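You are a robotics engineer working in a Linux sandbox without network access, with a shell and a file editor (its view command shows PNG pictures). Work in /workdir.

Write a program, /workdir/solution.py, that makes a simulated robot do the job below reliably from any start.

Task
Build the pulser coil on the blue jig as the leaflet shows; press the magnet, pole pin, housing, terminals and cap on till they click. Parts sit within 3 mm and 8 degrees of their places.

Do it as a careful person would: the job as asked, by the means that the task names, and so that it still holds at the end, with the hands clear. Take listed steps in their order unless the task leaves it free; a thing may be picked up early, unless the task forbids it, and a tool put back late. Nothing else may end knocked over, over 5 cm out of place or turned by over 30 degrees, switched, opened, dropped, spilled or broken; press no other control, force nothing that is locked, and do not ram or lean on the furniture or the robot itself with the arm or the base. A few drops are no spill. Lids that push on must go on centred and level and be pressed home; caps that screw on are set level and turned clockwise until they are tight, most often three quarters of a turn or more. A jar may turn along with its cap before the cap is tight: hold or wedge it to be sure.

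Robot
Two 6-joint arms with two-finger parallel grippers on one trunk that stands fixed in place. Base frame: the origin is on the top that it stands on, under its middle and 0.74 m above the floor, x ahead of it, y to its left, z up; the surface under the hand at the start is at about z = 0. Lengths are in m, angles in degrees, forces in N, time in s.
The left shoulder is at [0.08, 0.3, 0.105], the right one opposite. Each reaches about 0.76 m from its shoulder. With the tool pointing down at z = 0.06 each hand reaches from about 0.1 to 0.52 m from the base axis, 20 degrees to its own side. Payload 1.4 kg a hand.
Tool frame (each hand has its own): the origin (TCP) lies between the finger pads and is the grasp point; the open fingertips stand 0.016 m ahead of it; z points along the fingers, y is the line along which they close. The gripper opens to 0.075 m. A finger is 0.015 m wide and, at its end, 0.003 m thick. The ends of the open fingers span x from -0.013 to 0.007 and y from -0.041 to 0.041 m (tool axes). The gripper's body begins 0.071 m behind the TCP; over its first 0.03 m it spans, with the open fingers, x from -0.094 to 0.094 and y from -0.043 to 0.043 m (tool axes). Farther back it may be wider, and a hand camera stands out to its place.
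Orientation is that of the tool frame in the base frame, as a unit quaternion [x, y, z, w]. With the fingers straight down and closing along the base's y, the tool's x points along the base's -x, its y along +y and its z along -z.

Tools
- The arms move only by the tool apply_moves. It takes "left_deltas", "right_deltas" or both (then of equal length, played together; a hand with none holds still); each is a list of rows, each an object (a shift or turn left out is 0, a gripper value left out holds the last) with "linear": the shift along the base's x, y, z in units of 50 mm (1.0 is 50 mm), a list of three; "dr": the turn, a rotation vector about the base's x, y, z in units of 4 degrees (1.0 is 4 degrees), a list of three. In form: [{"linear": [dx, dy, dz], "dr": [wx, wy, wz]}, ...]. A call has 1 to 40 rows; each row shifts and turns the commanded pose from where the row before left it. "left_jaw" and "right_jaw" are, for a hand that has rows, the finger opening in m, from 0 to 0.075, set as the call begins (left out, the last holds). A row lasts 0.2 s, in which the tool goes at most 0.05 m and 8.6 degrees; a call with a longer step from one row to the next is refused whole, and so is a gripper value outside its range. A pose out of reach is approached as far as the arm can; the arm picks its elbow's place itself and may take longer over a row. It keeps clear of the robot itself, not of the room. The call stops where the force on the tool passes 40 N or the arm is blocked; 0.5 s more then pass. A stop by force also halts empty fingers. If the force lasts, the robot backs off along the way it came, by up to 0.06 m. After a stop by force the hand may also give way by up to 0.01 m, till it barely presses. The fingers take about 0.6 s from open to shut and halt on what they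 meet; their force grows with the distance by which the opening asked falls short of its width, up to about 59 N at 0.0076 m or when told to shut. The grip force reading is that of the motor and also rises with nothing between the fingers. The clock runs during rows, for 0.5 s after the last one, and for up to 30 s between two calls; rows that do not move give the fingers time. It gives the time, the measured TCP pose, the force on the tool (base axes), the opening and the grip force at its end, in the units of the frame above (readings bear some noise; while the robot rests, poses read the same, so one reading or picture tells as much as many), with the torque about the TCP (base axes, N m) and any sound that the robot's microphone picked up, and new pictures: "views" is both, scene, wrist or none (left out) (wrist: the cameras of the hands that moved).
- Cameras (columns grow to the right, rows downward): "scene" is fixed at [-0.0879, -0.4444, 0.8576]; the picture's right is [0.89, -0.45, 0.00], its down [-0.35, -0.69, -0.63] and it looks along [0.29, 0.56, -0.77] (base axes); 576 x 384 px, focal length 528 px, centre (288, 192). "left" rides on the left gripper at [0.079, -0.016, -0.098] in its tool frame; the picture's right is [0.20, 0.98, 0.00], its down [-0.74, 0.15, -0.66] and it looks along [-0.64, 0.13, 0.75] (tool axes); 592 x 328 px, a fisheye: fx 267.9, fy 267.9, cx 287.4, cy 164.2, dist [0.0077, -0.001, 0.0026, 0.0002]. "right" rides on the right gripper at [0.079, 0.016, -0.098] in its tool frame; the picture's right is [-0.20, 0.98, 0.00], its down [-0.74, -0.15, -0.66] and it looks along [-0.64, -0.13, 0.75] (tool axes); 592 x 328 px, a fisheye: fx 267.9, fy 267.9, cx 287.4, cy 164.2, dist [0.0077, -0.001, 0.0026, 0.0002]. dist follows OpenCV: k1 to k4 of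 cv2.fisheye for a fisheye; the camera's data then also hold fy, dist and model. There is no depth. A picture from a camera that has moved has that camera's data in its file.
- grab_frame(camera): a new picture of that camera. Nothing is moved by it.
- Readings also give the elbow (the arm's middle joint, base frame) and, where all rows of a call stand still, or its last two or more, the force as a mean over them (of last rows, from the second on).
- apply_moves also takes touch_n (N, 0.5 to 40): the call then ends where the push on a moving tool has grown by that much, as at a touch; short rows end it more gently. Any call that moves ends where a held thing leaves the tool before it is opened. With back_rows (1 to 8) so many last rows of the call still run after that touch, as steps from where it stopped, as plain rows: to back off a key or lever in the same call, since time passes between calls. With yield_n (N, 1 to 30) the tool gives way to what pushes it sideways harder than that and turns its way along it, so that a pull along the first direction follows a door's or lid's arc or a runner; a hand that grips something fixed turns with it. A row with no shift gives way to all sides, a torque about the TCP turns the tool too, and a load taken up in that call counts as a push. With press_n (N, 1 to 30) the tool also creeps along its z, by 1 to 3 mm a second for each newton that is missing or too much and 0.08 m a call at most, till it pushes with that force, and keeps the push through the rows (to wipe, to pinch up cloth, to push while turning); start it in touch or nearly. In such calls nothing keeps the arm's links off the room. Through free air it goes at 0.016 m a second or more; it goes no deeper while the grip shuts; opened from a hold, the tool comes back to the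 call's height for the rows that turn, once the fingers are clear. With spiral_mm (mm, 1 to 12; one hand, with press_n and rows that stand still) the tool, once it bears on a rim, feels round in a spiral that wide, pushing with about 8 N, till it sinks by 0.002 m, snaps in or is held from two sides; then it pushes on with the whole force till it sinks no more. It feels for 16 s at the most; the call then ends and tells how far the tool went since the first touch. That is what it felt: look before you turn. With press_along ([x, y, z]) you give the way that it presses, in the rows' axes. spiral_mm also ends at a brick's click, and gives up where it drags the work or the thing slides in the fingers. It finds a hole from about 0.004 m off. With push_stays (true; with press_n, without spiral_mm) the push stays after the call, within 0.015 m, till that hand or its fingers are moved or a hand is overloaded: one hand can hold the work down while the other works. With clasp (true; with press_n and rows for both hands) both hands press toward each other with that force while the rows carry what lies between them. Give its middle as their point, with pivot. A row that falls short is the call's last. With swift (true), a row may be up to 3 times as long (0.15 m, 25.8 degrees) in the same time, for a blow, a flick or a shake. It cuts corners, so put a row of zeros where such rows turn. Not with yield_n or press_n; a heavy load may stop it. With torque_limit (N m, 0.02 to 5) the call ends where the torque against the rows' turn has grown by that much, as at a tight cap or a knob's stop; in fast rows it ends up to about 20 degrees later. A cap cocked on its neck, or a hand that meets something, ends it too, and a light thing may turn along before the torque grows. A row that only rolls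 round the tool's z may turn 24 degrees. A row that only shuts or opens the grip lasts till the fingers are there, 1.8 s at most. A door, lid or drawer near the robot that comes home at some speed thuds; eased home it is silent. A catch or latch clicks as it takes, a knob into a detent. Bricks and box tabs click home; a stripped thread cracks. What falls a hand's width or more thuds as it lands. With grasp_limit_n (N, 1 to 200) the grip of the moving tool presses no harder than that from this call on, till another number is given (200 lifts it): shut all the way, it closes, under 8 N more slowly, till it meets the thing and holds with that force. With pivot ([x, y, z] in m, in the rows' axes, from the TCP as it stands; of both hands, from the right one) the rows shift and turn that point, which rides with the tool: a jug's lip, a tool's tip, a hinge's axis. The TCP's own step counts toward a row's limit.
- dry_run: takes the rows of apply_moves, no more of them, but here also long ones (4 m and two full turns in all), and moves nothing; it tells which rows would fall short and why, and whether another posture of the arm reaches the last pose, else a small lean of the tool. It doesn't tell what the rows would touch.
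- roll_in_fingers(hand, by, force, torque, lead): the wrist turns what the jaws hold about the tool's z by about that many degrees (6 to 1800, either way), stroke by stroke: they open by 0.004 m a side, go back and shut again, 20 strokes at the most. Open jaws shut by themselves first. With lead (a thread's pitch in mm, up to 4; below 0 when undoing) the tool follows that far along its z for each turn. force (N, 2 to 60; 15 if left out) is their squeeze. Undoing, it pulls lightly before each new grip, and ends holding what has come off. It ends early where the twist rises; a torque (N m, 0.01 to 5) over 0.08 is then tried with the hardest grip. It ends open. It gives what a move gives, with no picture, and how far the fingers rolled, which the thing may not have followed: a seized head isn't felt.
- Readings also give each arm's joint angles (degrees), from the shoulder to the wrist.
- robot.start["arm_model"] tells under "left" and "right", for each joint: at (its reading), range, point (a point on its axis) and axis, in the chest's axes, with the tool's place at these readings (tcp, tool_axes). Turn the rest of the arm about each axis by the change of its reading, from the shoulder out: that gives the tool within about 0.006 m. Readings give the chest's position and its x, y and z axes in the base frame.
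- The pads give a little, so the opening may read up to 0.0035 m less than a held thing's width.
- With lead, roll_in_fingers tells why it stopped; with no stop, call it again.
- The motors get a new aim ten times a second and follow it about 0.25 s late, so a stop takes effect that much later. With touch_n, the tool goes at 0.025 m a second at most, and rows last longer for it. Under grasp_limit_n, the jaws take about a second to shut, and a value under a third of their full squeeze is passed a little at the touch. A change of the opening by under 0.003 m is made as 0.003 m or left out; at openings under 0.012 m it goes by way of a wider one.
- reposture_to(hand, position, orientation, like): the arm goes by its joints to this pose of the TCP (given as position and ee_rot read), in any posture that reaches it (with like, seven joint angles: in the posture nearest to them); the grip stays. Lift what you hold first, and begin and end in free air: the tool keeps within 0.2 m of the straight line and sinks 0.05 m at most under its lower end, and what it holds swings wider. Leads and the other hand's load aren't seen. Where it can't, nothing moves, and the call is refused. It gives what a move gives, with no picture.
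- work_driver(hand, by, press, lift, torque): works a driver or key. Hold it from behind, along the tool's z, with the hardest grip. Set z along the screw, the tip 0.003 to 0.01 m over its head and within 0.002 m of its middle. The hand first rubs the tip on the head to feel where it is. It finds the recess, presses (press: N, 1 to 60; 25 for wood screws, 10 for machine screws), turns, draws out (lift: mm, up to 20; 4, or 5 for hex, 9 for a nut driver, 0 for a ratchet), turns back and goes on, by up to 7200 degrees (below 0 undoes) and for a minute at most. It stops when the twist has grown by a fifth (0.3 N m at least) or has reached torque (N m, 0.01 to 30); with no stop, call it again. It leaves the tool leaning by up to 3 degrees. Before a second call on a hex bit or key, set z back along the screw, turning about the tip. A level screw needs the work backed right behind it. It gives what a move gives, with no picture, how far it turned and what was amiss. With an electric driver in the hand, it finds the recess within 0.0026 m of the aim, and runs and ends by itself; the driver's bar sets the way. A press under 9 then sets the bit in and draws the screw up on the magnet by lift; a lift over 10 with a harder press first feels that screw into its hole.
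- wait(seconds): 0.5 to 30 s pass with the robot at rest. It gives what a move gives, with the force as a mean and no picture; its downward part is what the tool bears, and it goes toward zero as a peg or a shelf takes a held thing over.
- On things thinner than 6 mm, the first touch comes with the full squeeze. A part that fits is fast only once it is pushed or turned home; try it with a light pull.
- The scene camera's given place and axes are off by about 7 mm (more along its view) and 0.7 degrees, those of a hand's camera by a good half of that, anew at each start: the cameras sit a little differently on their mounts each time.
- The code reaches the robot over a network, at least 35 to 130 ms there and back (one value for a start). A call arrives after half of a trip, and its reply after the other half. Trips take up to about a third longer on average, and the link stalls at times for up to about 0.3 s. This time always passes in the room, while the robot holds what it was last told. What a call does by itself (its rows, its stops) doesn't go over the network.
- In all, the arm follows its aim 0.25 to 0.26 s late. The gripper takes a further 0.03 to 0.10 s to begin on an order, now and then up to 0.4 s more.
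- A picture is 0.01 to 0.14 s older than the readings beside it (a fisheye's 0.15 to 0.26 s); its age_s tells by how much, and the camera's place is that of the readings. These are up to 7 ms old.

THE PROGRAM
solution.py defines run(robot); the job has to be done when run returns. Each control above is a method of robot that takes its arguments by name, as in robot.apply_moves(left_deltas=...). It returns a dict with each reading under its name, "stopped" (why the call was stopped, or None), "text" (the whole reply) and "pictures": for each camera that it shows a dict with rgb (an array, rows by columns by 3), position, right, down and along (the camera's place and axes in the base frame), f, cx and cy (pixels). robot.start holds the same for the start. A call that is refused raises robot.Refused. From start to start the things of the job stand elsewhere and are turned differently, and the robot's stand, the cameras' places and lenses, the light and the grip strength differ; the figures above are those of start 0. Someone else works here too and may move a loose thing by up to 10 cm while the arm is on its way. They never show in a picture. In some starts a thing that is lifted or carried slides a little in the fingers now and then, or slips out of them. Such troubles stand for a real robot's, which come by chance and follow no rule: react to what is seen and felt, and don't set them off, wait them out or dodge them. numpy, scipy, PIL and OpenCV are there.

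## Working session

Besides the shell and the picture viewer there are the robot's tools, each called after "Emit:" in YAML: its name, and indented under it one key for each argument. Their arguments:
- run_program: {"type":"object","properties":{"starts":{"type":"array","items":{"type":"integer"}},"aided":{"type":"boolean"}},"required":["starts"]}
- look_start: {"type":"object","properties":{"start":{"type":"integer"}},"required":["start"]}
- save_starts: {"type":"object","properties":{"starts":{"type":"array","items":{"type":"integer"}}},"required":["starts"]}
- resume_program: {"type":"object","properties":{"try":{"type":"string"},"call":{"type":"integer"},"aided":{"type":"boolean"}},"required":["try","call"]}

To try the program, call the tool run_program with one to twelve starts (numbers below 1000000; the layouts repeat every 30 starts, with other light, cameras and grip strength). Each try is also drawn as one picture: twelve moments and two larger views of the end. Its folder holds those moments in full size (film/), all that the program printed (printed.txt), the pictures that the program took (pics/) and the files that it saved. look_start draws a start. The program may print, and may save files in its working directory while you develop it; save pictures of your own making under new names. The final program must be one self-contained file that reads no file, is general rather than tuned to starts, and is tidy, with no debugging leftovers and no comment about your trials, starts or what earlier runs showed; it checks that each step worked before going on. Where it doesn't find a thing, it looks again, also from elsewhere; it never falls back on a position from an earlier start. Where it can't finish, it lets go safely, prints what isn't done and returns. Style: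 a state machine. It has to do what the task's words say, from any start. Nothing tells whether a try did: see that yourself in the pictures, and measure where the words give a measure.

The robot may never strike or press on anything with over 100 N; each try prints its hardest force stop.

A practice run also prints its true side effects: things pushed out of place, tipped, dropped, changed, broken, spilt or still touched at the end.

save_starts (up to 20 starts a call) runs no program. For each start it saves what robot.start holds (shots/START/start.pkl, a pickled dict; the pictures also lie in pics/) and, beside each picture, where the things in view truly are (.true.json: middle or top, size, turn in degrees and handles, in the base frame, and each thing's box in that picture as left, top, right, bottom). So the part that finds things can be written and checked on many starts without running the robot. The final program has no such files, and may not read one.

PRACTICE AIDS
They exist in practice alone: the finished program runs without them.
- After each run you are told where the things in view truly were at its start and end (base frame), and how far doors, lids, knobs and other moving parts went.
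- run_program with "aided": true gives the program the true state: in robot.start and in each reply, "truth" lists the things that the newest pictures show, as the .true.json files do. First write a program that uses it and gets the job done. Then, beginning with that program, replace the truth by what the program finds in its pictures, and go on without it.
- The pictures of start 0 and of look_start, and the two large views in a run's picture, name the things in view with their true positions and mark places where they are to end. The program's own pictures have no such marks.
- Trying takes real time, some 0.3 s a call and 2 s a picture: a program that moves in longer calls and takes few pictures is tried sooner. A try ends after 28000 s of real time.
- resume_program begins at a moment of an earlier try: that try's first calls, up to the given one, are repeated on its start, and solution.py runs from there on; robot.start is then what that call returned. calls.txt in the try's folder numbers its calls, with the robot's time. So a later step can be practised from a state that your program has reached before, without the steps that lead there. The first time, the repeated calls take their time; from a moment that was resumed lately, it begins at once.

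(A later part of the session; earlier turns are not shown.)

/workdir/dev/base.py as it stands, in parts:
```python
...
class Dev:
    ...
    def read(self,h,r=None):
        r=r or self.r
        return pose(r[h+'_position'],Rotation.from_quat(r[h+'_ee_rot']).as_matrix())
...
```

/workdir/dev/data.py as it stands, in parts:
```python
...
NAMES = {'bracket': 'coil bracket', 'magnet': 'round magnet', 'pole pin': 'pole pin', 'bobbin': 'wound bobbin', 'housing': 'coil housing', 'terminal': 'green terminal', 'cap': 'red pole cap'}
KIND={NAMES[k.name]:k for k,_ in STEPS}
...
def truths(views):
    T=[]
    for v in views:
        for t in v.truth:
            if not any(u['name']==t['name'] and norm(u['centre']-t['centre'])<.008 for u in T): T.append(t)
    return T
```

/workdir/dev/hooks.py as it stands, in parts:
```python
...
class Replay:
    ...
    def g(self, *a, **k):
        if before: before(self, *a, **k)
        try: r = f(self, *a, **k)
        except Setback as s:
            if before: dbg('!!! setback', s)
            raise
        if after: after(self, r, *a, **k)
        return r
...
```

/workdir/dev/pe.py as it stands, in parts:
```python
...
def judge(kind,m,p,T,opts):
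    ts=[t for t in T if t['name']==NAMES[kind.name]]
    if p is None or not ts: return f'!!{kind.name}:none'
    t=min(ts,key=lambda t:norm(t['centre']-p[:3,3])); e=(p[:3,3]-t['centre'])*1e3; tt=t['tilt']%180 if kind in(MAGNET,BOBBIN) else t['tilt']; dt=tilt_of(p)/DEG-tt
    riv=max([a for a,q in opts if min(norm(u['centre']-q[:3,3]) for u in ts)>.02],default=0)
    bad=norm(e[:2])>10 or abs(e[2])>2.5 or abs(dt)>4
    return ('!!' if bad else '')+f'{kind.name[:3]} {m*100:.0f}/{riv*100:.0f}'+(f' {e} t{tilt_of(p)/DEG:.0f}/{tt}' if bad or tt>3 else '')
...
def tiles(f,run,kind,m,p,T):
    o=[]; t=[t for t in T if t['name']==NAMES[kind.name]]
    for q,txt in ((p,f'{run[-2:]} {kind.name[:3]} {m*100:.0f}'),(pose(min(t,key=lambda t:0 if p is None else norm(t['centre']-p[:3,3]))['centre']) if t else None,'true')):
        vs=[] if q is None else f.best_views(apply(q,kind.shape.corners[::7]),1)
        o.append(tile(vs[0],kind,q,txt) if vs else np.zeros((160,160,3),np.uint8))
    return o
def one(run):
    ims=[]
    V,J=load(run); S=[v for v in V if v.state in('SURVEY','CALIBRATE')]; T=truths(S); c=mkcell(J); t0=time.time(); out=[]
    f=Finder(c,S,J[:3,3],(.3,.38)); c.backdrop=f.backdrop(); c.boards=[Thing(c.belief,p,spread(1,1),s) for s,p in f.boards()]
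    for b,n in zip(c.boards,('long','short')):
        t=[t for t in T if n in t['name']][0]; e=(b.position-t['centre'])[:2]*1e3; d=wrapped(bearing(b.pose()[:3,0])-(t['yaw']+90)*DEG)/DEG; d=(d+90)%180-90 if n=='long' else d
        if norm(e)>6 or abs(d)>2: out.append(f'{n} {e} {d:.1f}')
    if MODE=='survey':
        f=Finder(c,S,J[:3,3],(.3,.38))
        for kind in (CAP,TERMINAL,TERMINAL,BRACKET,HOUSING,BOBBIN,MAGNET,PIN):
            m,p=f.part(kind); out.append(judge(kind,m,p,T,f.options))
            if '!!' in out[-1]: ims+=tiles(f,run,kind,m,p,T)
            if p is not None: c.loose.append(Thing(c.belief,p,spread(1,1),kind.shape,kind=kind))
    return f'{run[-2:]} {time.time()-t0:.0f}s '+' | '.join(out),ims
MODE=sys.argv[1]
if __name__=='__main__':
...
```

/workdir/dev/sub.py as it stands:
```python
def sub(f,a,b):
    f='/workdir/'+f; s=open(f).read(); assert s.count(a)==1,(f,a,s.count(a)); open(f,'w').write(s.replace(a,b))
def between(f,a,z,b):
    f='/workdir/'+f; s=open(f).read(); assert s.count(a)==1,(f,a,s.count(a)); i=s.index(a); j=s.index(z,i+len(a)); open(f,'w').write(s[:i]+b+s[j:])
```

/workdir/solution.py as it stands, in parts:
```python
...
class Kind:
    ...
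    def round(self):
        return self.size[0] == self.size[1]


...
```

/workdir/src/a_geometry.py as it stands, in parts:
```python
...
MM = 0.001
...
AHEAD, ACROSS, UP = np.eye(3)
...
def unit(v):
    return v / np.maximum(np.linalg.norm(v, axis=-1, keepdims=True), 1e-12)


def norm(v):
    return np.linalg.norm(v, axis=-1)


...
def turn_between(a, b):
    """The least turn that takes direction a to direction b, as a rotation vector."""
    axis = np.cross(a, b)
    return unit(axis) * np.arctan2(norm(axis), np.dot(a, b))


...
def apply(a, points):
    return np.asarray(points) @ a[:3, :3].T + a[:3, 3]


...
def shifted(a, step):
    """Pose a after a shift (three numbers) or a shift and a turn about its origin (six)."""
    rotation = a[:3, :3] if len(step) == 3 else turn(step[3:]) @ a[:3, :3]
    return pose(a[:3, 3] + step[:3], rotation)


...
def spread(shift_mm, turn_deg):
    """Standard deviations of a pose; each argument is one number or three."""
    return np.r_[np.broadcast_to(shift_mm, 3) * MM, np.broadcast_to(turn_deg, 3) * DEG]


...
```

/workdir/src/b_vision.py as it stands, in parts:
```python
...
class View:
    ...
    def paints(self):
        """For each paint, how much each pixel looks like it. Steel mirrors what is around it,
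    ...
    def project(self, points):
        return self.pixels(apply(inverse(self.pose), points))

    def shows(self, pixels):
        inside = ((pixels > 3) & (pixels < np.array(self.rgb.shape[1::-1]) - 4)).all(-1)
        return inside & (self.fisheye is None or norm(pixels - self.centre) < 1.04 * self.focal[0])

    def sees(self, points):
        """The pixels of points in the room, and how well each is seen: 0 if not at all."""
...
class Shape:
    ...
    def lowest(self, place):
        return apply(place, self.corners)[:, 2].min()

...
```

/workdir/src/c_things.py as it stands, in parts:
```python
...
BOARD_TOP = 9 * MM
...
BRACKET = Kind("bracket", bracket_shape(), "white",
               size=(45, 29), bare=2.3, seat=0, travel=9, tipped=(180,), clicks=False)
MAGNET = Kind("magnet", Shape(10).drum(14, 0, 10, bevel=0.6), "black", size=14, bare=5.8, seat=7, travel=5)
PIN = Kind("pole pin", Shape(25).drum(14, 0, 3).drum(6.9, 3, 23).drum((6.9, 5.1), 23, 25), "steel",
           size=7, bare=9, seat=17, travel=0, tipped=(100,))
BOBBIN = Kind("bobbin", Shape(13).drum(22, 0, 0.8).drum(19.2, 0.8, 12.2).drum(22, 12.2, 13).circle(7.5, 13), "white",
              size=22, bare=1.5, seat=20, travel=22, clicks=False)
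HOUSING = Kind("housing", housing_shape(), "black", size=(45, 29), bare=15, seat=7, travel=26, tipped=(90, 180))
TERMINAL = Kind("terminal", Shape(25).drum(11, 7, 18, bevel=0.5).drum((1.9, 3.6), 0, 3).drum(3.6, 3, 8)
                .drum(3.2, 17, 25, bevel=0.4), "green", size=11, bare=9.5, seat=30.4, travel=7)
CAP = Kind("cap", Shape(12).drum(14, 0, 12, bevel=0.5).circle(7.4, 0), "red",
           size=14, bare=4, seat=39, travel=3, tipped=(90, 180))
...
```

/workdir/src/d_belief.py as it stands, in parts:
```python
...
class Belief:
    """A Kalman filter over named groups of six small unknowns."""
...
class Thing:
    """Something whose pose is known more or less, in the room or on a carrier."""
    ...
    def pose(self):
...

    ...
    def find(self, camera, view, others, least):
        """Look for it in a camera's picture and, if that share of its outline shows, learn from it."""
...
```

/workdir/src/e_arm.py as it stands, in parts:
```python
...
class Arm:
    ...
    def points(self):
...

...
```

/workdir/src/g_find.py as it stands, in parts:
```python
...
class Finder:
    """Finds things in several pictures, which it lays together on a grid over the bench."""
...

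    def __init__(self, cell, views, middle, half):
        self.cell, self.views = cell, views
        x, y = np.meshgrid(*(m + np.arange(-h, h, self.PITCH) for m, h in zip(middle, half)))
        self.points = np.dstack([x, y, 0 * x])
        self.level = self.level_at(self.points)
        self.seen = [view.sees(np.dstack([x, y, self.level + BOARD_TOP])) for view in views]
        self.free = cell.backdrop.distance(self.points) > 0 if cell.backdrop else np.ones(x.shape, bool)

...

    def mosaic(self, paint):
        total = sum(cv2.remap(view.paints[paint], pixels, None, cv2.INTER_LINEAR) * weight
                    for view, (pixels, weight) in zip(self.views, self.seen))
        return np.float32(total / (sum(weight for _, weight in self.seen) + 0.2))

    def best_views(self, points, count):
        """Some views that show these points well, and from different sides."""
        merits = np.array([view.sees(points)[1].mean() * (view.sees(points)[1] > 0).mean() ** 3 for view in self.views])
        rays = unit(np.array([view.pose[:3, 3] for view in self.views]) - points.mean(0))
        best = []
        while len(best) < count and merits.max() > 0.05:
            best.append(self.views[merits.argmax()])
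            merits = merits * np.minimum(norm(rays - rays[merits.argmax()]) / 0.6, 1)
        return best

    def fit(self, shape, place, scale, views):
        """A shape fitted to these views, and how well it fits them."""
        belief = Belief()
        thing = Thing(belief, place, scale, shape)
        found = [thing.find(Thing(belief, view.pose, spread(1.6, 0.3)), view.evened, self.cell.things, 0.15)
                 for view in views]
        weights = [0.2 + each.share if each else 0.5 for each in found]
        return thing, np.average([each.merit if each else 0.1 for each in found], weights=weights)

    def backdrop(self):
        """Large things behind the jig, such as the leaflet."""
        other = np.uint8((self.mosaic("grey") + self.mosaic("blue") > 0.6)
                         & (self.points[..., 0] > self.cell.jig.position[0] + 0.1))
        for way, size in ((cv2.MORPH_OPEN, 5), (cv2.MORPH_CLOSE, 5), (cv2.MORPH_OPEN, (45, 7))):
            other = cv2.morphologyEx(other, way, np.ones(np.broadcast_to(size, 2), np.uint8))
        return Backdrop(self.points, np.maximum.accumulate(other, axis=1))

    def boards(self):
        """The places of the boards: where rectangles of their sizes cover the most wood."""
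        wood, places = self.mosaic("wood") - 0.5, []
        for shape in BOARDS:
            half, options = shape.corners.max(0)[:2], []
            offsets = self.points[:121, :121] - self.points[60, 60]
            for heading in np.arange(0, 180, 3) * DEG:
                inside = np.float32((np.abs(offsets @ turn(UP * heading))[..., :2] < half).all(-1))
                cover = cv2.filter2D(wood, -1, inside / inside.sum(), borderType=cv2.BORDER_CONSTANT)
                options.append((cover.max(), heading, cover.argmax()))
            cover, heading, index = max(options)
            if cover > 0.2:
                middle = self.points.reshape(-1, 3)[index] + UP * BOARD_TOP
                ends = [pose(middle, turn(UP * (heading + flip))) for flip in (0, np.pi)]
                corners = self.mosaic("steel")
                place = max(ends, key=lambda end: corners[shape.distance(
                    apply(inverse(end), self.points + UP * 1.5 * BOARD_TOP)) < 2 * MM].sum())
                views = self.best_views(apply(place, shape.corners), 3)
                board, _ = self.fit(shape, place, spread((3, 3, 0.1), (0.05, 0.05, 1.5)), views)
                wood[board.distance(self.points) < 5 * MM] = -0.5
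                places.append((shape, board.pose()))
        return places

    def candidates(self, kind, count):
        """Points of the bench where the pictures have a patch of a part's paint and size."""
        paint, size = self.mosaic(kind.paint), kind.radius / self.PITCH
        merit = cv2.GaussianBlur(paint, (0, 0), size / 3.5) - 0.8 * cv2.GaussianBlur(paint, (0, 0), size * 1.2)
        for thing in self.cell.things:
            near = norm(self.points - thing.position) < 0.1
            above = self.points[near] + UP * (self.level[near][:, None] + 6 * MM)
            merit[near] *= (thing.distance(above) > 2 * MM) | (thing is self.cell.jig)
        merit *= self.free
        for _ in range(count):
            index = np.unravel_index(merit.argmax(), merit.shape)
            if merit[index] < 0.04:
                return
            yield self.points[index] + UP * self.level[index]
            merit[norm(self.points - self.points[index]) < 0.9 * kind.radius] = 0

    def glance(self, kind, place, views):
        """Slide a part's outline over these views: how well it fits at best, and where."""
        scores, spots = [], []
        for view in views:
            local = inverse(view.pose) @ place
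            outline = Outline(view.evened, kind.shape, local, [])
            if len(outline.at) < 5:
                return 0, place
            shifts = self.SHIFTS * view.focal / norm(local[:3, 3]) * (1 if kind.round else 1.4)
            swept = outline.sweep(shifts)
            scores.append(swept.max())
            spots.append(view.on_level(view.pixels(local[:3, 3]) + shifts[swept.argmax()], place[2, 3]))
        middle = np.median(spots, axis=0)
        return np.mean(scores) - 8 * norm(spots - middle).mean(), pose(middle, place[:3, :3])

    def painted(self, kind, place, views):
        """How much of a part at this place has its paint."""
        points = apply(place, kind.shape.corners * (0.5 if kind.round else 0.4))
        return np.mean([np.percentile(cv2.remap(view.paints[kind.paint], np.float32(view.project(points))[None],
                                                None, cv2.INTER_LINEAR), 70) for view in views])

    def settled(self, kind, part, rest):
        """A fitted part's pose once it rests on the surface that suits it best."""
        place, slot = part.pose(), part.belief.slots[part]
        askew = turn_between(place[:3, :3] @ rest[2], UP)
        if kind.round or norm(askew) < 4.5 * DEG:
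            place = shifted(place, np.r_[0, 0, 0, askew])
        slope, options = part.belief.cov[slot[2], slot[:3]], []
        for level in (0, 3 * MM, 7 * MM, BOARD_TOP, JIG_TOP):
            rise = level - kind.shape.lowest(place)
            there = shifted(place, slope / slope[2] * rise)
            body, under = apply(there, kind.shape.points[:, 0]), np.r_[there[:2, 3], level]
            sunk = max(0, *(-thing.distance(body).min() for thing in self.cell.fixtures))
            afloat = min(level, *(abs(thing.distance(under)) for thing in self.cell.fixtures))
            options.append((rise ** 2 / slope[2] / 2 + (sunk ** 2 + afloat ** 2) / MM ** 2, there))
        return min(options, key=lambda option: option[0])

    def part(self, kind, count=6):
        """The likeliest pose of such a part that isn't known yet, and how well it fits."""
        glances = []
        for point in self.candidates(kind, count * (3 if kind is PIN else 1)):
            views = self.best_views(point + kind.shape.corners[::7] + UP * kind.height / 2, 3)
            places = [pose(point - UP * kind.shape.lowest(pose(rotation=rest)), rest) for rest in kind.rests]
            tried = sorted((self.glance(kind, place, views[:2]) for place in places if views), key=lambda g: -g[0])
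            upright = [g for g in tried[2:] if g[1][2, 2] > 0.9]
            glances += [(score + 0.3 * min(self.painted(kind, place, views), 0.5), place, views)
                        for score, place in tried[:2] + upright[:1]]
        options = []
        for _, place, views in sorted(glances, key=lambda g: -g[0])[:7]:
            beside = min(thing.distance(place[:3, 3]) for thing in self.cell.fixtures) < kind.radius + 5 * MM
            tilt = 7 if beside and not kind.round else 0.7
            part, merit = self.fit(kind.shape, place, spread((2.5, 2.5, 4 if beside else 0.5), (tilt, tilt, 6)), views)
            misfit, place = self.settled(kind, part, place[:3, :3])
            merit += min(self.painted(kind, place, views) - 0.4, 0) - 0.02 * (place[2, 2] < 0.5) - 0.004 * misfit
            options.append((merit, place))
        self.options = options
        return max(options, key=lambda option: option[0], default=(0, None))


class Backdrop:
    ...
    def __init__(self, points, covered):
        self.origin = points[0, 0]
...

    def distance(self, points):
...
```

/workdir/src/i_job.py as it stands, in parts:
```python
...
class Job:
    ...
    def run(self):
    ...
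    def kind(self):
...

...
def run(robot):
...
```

View /workdir/tmp/a.png

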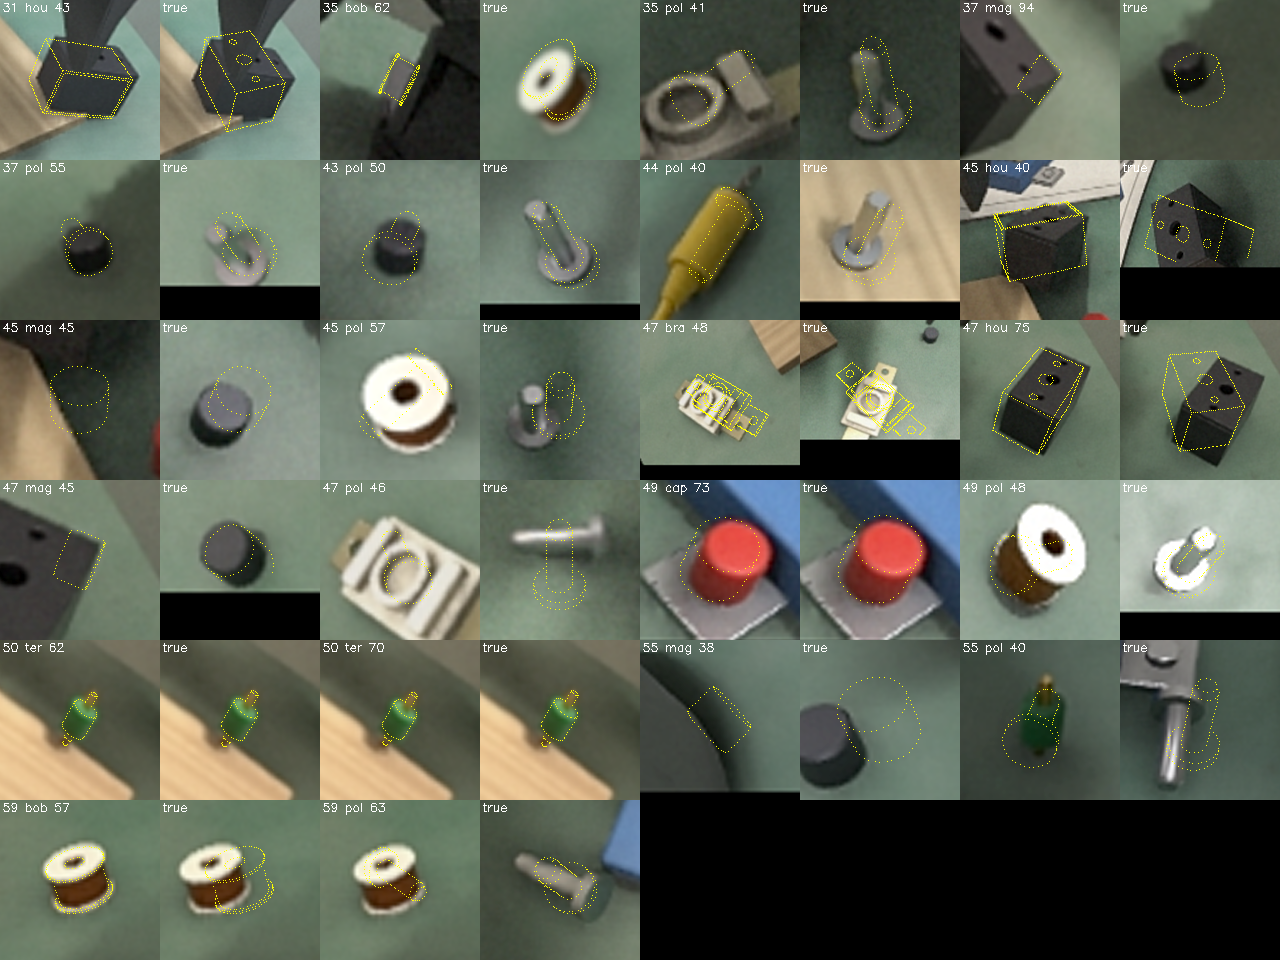

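```bash
cd /workdir && python3 - <<'E'
exec(open('dev/sub.py').read())
F='src/g_find.py'
between(F,'    def mosaic(self','    def best_views','''    def paint(self, view, name):
        """A paint in a view, but for where the known parts are."""
        image = view.paints[name].copy()
        for part in self.cell.built + self.cell.loose:
            pixels = view.project(apply(part.pose(), part.shape.corners))
            if view.shows(pixels).any():
                hull = cv2.convexHull(np.int32(pixels.round()))
                cv2.polylines(cv2.fillConvexPoly(image, hull, 0), [hull], True, 0, 14 if name == "steel" else 5)
        return image

    def mosaic(self, paint):
        total = sum(cv2.remap(self.paint(view, paint), pixels, None, cv2.INTER_LINEAR) * weight
                    for view, (pixels, weight) in zip(self.views, self.seen))
        return np.float32(total / (sum(weight for _, weight in self.seen) + 0.2))

''')
between(F,'    def fit(self','    def backdrop','''    def fit(self, shape, place, scale, views, align=False):
        """A shape fitted to these views, and how well it fits them. It may align the views, too."""
        belief = Belief()
        thing = Thing(belief, place, scale, shape)
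        cameras = [Thing(belief, view.pose, self.doubt) for view in views]
        found = [thing.find(camera, view.evened, self.cell.things, 0.15) for camera, view in zip(cameras, views)]
        for camera, view in zip(cameras, views * align):
            view.pose = camera.pose()
        gain = sum(each.share * (each.merit - 0.3) for each in found if each)
        return thing, 0.3 + gain / sum(0.4 + 0.6 * each.share if each else 1 for each in found)

''')
sub(F,'''    def __init__(self, cell, views, middle, half):
        self.cell, self.views = cell, views''','''    def __init__(self, cell, views, doubt, middle, half):
        self.cell, self.views, self.doubt = cell, views, doubt''')
sub(F,'''                views = self.best_views(apply(place, shape.corners), 3)
                board, _ = self.fit(shape, place, spread((3, 3, 0.1), (0.05, 0.05, 1.5)), views)''','''                views = [view for view in self.views if view.sees(apply(place, shape.points[:, 0]))[1].mean() > 0.3]
                board, _ = self.fit(shape, place, spread((3, 3, 0.1), (0.05, 0.05, 1.5)), views or self.views, True)''')
between(F,'        for thing in self.cell.things:\n            near','        merit *= self.free','''        for board in self.cell.boards:
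            merit *= board.distance(self.points + UP * 2 * BOARD_TOP) > 5 * MM
''')
sub(F,'cv2.remap(view.paints[kind.paint], np.float32','cv2.remap(self.paint(view, kind.paint), np.float32')
sub(F,'- 8 * norm(spots - middle).mean()','- 0.01 * norm(spots - middle).mean() / self.doubt[0]')
sub(F,'''            places = [pose(point - UP * kind.shape.lowest(pose(rotation=rest)), rest) for rest in kind.rests]
            tried = sorted((self.glance(kind, place, views[:2]) for place in places if views), key=lambda g: -g[0])
''','''            tried = sorted((self.glance(kind, place, views[:2]) for place in self.poses_at(kind, point) if views),
                           key=lambda g: -g[0])
''')
sub(F,'    def glance(self','''    def poses_at(self, kind, point):
        """The ways a part may lie at this point; a large one may have one side up on an edge."""
        places = [pose(point - UP * kind.shape.lowest(pose(rotation=rest)), rest) for rest in kind.rests]
        near = norm((self.points - point)[..., :2]) < kind.radius + 4 * MM
        uphill = (self.level[near] - self.level[near].mean()) @ self.points[near]
        if not kind.round and np.ptp(self.level[near]) > 5 * MM:
            tilt = np.cross(unit(uphill), UP) * BOARD_TOP / (1.2 * kind.radius)
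            places += [shifted(place, np.r_[0, 0, 6 * MM - point[2], tilt]) for place in places if place[2, 2] > 0.9]
        return places

    def glance(self''')
sub(F,'def settled(self, kind, part, rest):','def settled(self, kind, part):')
sub(F,'''        askew = turn_between(place[:3, :3] @ rest[2], UP)
''','''        askew = min((turn_between(place[:3, :3] @ rest[2], UP) for rest in kind.rests), key=norm)
''')
sub(F,'self.settled(kind, part, place[:3, :3])','self.settled(kind, part)')
s=open('dev/pe.py').read().replace('Finder(c,S,J','Finder(c,S,spread(2.5,.5),J')
s=s.replace("    return f'{run[-2:]} {time","""    else:
        I=[v for v in V if v.state=='INSPECT']; i=0
        while i<len(I):
            vs=[I[i]]+[v for v in I[i+1:i+2] if v.kind==I[i].kind and v.n==I[i].n+2]; i+=len(vs); kind=KIND[NAMES[vs[0].kind]]; T=truths(vs)
            ts=[t for t in T if t['name']==NAMES[kind.name]]
            if not ts or (ONLY and kind.name[:3] not in ONLY): continue
            t=min(ts,key=lambda t:norm(vs[0].project(t['centre'])-[287,105])); c.loose=[]; keep=c.boards
            f=Finder(c,vs,spread(1.5,.3),t['centre'],(.06,.06))
            c.boards=[Thing(c.belief,f.fit(b.shape,b.pose(),spread((4,4,.1),(.05,.05,1)),vs,True)[0].pose(),spread(1,1),b.shape) for b in keep]
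            f=Finder(c,vs,spread(1.5,.3),t['centre'],(.06,.06))
            for k in (CAP,TERMINAL,TERMINAL,BRACKET,HOUSING,BOBBIN,MAGNET,PIN):
                if k is not kind and not any(u['name']==NAMES[k.name] and norm(u['centre']-t['centre'])<.09 for u in T): continue
                m,p=f.part(k,3)
                if k is kind and (k is not TERMINAL or p is not None and norm(p[:3,3]-t['centre'])<.016):
                    out.append(judge(kind,m,p,T,f.options))
                    if '!!' in out[-1] or ONLY: ims+=tiles(f,run,kind,m,p,T)[:2-bool(ONLY)]
                if p is not None and m>.42: c.loose.append(Thing(c.belief,p,spread(1,1),k.shape,kind=k))
            c.boards=keep
    return f'{run[-2:]} {time""").replace("MODE=sys.argv[1]","MODE,*ONLY=sys.argv[1].split(',')")
open('dev/pe.py','w').write(s)
E
export OMP_NUM_THREADS=1 OPENBLAS_NUM_THREADS=1; python3 dev/pe.py close; cp tmp/a.png tmp/b.png; python3 dev/pe.py survey
```

```text
31 46s bra 61/0 | mag 71/14 | pol 69/33 | bob 69/28 | hou 74/0 [ 0. -3. -0.] t18/19 | ter 72/-10 | ter 53/0 | cap 71/0
34 37s mag 64/44 | hou 72/27 | ter 69/0 | ter 64/0 | cap 84/0 | bra 54/0 [-2.  3. -1.] t9/11 | pol 63/2 | bob 69/0
35 39s bob 58/0 | hou 54/0 [ 1.  0. -0.] t90/90 | ter 51/0 | ter 56/0 | cap 79/0 | bra 53/0 | mag 63/6 | pol 62/38
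37 28s hou 81/0 | ter 55/0 | bra 53/0 | mag 62/0 | pol 61/33 | bob 66/0 | ter 60/0 | cap 81/0
43 45s bra 59/35 | mag 59/0 | bob 60/0 | hou 70/39 | ter 62/0 | ter 74/0 | cap 76/0 | pol 59/0
44 77s bra 58/0 | bob 59/0 | cap 68/0 | mag 68/0 | !!pol 43/43 [ 37. -57.  -8.] t100/0 | hou 68/23 [-0.  0. -0.] t90/90 | ter 43/0 [ 2. -1.  0.] t90/91 | ter 50/0 [2. 0. 0.] t90/91
45 38s mag 71/6 | pol 59/0 | ter 71/0 | ter 67/0 | bra 59/0 | bob 31/22 | hou 71/28 [ 2. -2. -0.] t13/13 | cap 86/0
47 35s long [-4.  5.] -1.0 | short [-12.   2.] -1.5 | bra 57/19 | mag 64/41 | !!hou 80/0 [-15.  -5.   0.] t0/0 | !!ter 72/0 [-12.   3.  -1.] t0/0 | pol 44/32 [ 5. -0.  0.] t100/100 | bob 61/28 | ter 62/32 | cap 75/0
49 45s mag 68/37 | pol 56/26 | hou 79/32 | ter 68/0 | !!cap 75/0 [ 2.  1. -4.] t0/1 | bra 58/0 | bob 68/0 | ter 70/0
50 30s pol 57/0 | bob 69/33 | hou 75/-5 | ter 71/0 | cap 83/0 | bra 55/17 [-3.  3.  1.] t10/9 | mag 57/13 | ter 52/0 [-1.  1.  0.] t90/91
55 37s mag 68/23 | pol 50/41 [-2.  1.  0.] t100/99 | ter 71/0 | cap 85/0 | bra 47/0 | bob 59/0 | hou 62/13 | ter 58/0
59 32s bra 62/0 | hou 85/-23 | cap 86/0 | mag 73/35 | pol 60/37 [-2.  1.  0.] t100/100 | !!bob 70/0 [-8.  9. -1.] t0/0 | ter 68/0 | ter 60/0
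31 42s cap 71/0 | ter 65/0 | ter 62/0 | bra 49/40 | hou 70/44 [ 0. -2.  0.] t20/19 | bob 57/32 | mag 67/42 | pol 59/38
34 40s cap 85/0 | ter 68/0 | ter 66/0 | bra 57/38 [-2.  1. -1.] t9/11 | hou 79/34 | bob 66/33 | mag 82/0 | pol 54/39
35 45s cap 82/0 | ter 64/0 | ter 63/0 | bra 52/36 | hou 59/42 [ 2. -1. -0.] t90/90 | bob 40/28 | mag 67/45 | pol 66/42
37 40s cap 86/0 | ter 68/0 | ter 71/0 | bra 55/37 | hou 86/27 | bob 60/29 | mag 72/36 | pol 54/39
43 36s cap 86/0 | ter 69/0 | ter 59/0 | bra 53/33 | hou 75/37 | bob 60/32 | mag 70/38 | !!pol 39/39 [-10. 187.  -8.] t100/0
44 43s cap 53/0 | ter 54/0 [2. 2. 0.] t90/91 | ter 42/0 [4. 4. 0.] t90/91 | bra 58/24 | hou 72/22 [ 3.  1. -0.] t90/90 | bob 60/30 | mag 72/42 | !!pol 48/48 [ 63. 159. -17.] t100/0
45 36s cap 84/0 | ter 68/0 | ter 63/0 | bra 64/37 | hou 72/43 [ 0.  0. -0.] t13/13 | bob 63/29 | !!mag 44/44 [ 81. 269.   2.] t90/0 | pol 58/45
47 32s long [-4.  5.] -1.0 | short [-12.   2.] -1.5 | cap 77/0 | ter 71/0 | !!ter 71/0 [-12.   4.  -0.] t0/0 | !!bra 62/35 [-3.  9.  0.] t0/0 | !!hou 78/0 [-14.  -2.   0.] t0/0 | bob 53/39 | mag 72/33 | !!pol 40/40 [ -8. 101.   0.] t100/100
49 29s !!cap 75/0 [ 2. -2. -4.] t0/1 | ter 69/0 | ter 63/0 | bra 57/40 | hou 80/59 | bob 60/33 | mag 72/54 | pol 60/41
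50 31s cap 83/0 | !!ter 62/62 [ -1. -20. -10.] t0/0 | ter 56/0 [-0.  1.  0.] t90/91 | bra 60/38 [-3.  1.  0.] t9/9 | hou 77/20 | bob 65/29 | mag 66/32 | pol 66/41
55 34s cap 82/0 | ter 64/0 | ter 63/0 | bra 55/40 | hou 64/32 | bob 55/36 | mag 65/44 | !!pol 42/42 [ 98. 398.   0.] t100/99
59 39s cap 88/0 | ter 67/0 | ter 64/0 | bra 62/41 | hou 85/21 | bob 62/0 | mag 74/44 | !!pol 39/39 [-18. 322.   0.] t100/100
```

```bash
cd /workdir && wc -l src/*.py dev/*.py && ls runs | tail -30
```

```text
   155 src/a_geometry.py
   318 src/b_vision.py
   106 src/c_things.py
   104 src/d_belief.py
   198 src/e_arm.py
   104 src/f_cell.py
   186 src/g_find.py
   131 src/h_plan.py
   232 src/i_job.py
    21 dev/aid.py
    90 dev/base.py
    11 dev/build.py
    34 dev/cam.py
    19 dev/data.py
    28 dev/e1.py
    21 dev/e2.py
    92 dev/e3.py
    23 dev/fake.py
   182 dev/fit.py
   123 dev/hooks.py
    63 dev/pe.py
     4 dev/replay.py
    23 dev/show.py
     4 dev/sub.py
    13 dev/u2.py
    13 dev/ut.py
    13 dev/x.py
  2311 total
006_start14
006_start21
006_start25
007_start22
007_start24
008_start0
008_start22
008_start24
008_start9
009_start9
010_start33
010_start36
010_start41
011_start33
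011_start36
011_start41
012_start33
013_start36
014_start31
014_start34
014_start35
014_start37
014_start43
014_start44
014_start45
014_start47
014_start49
014_start50
014_start55
014_start59
```

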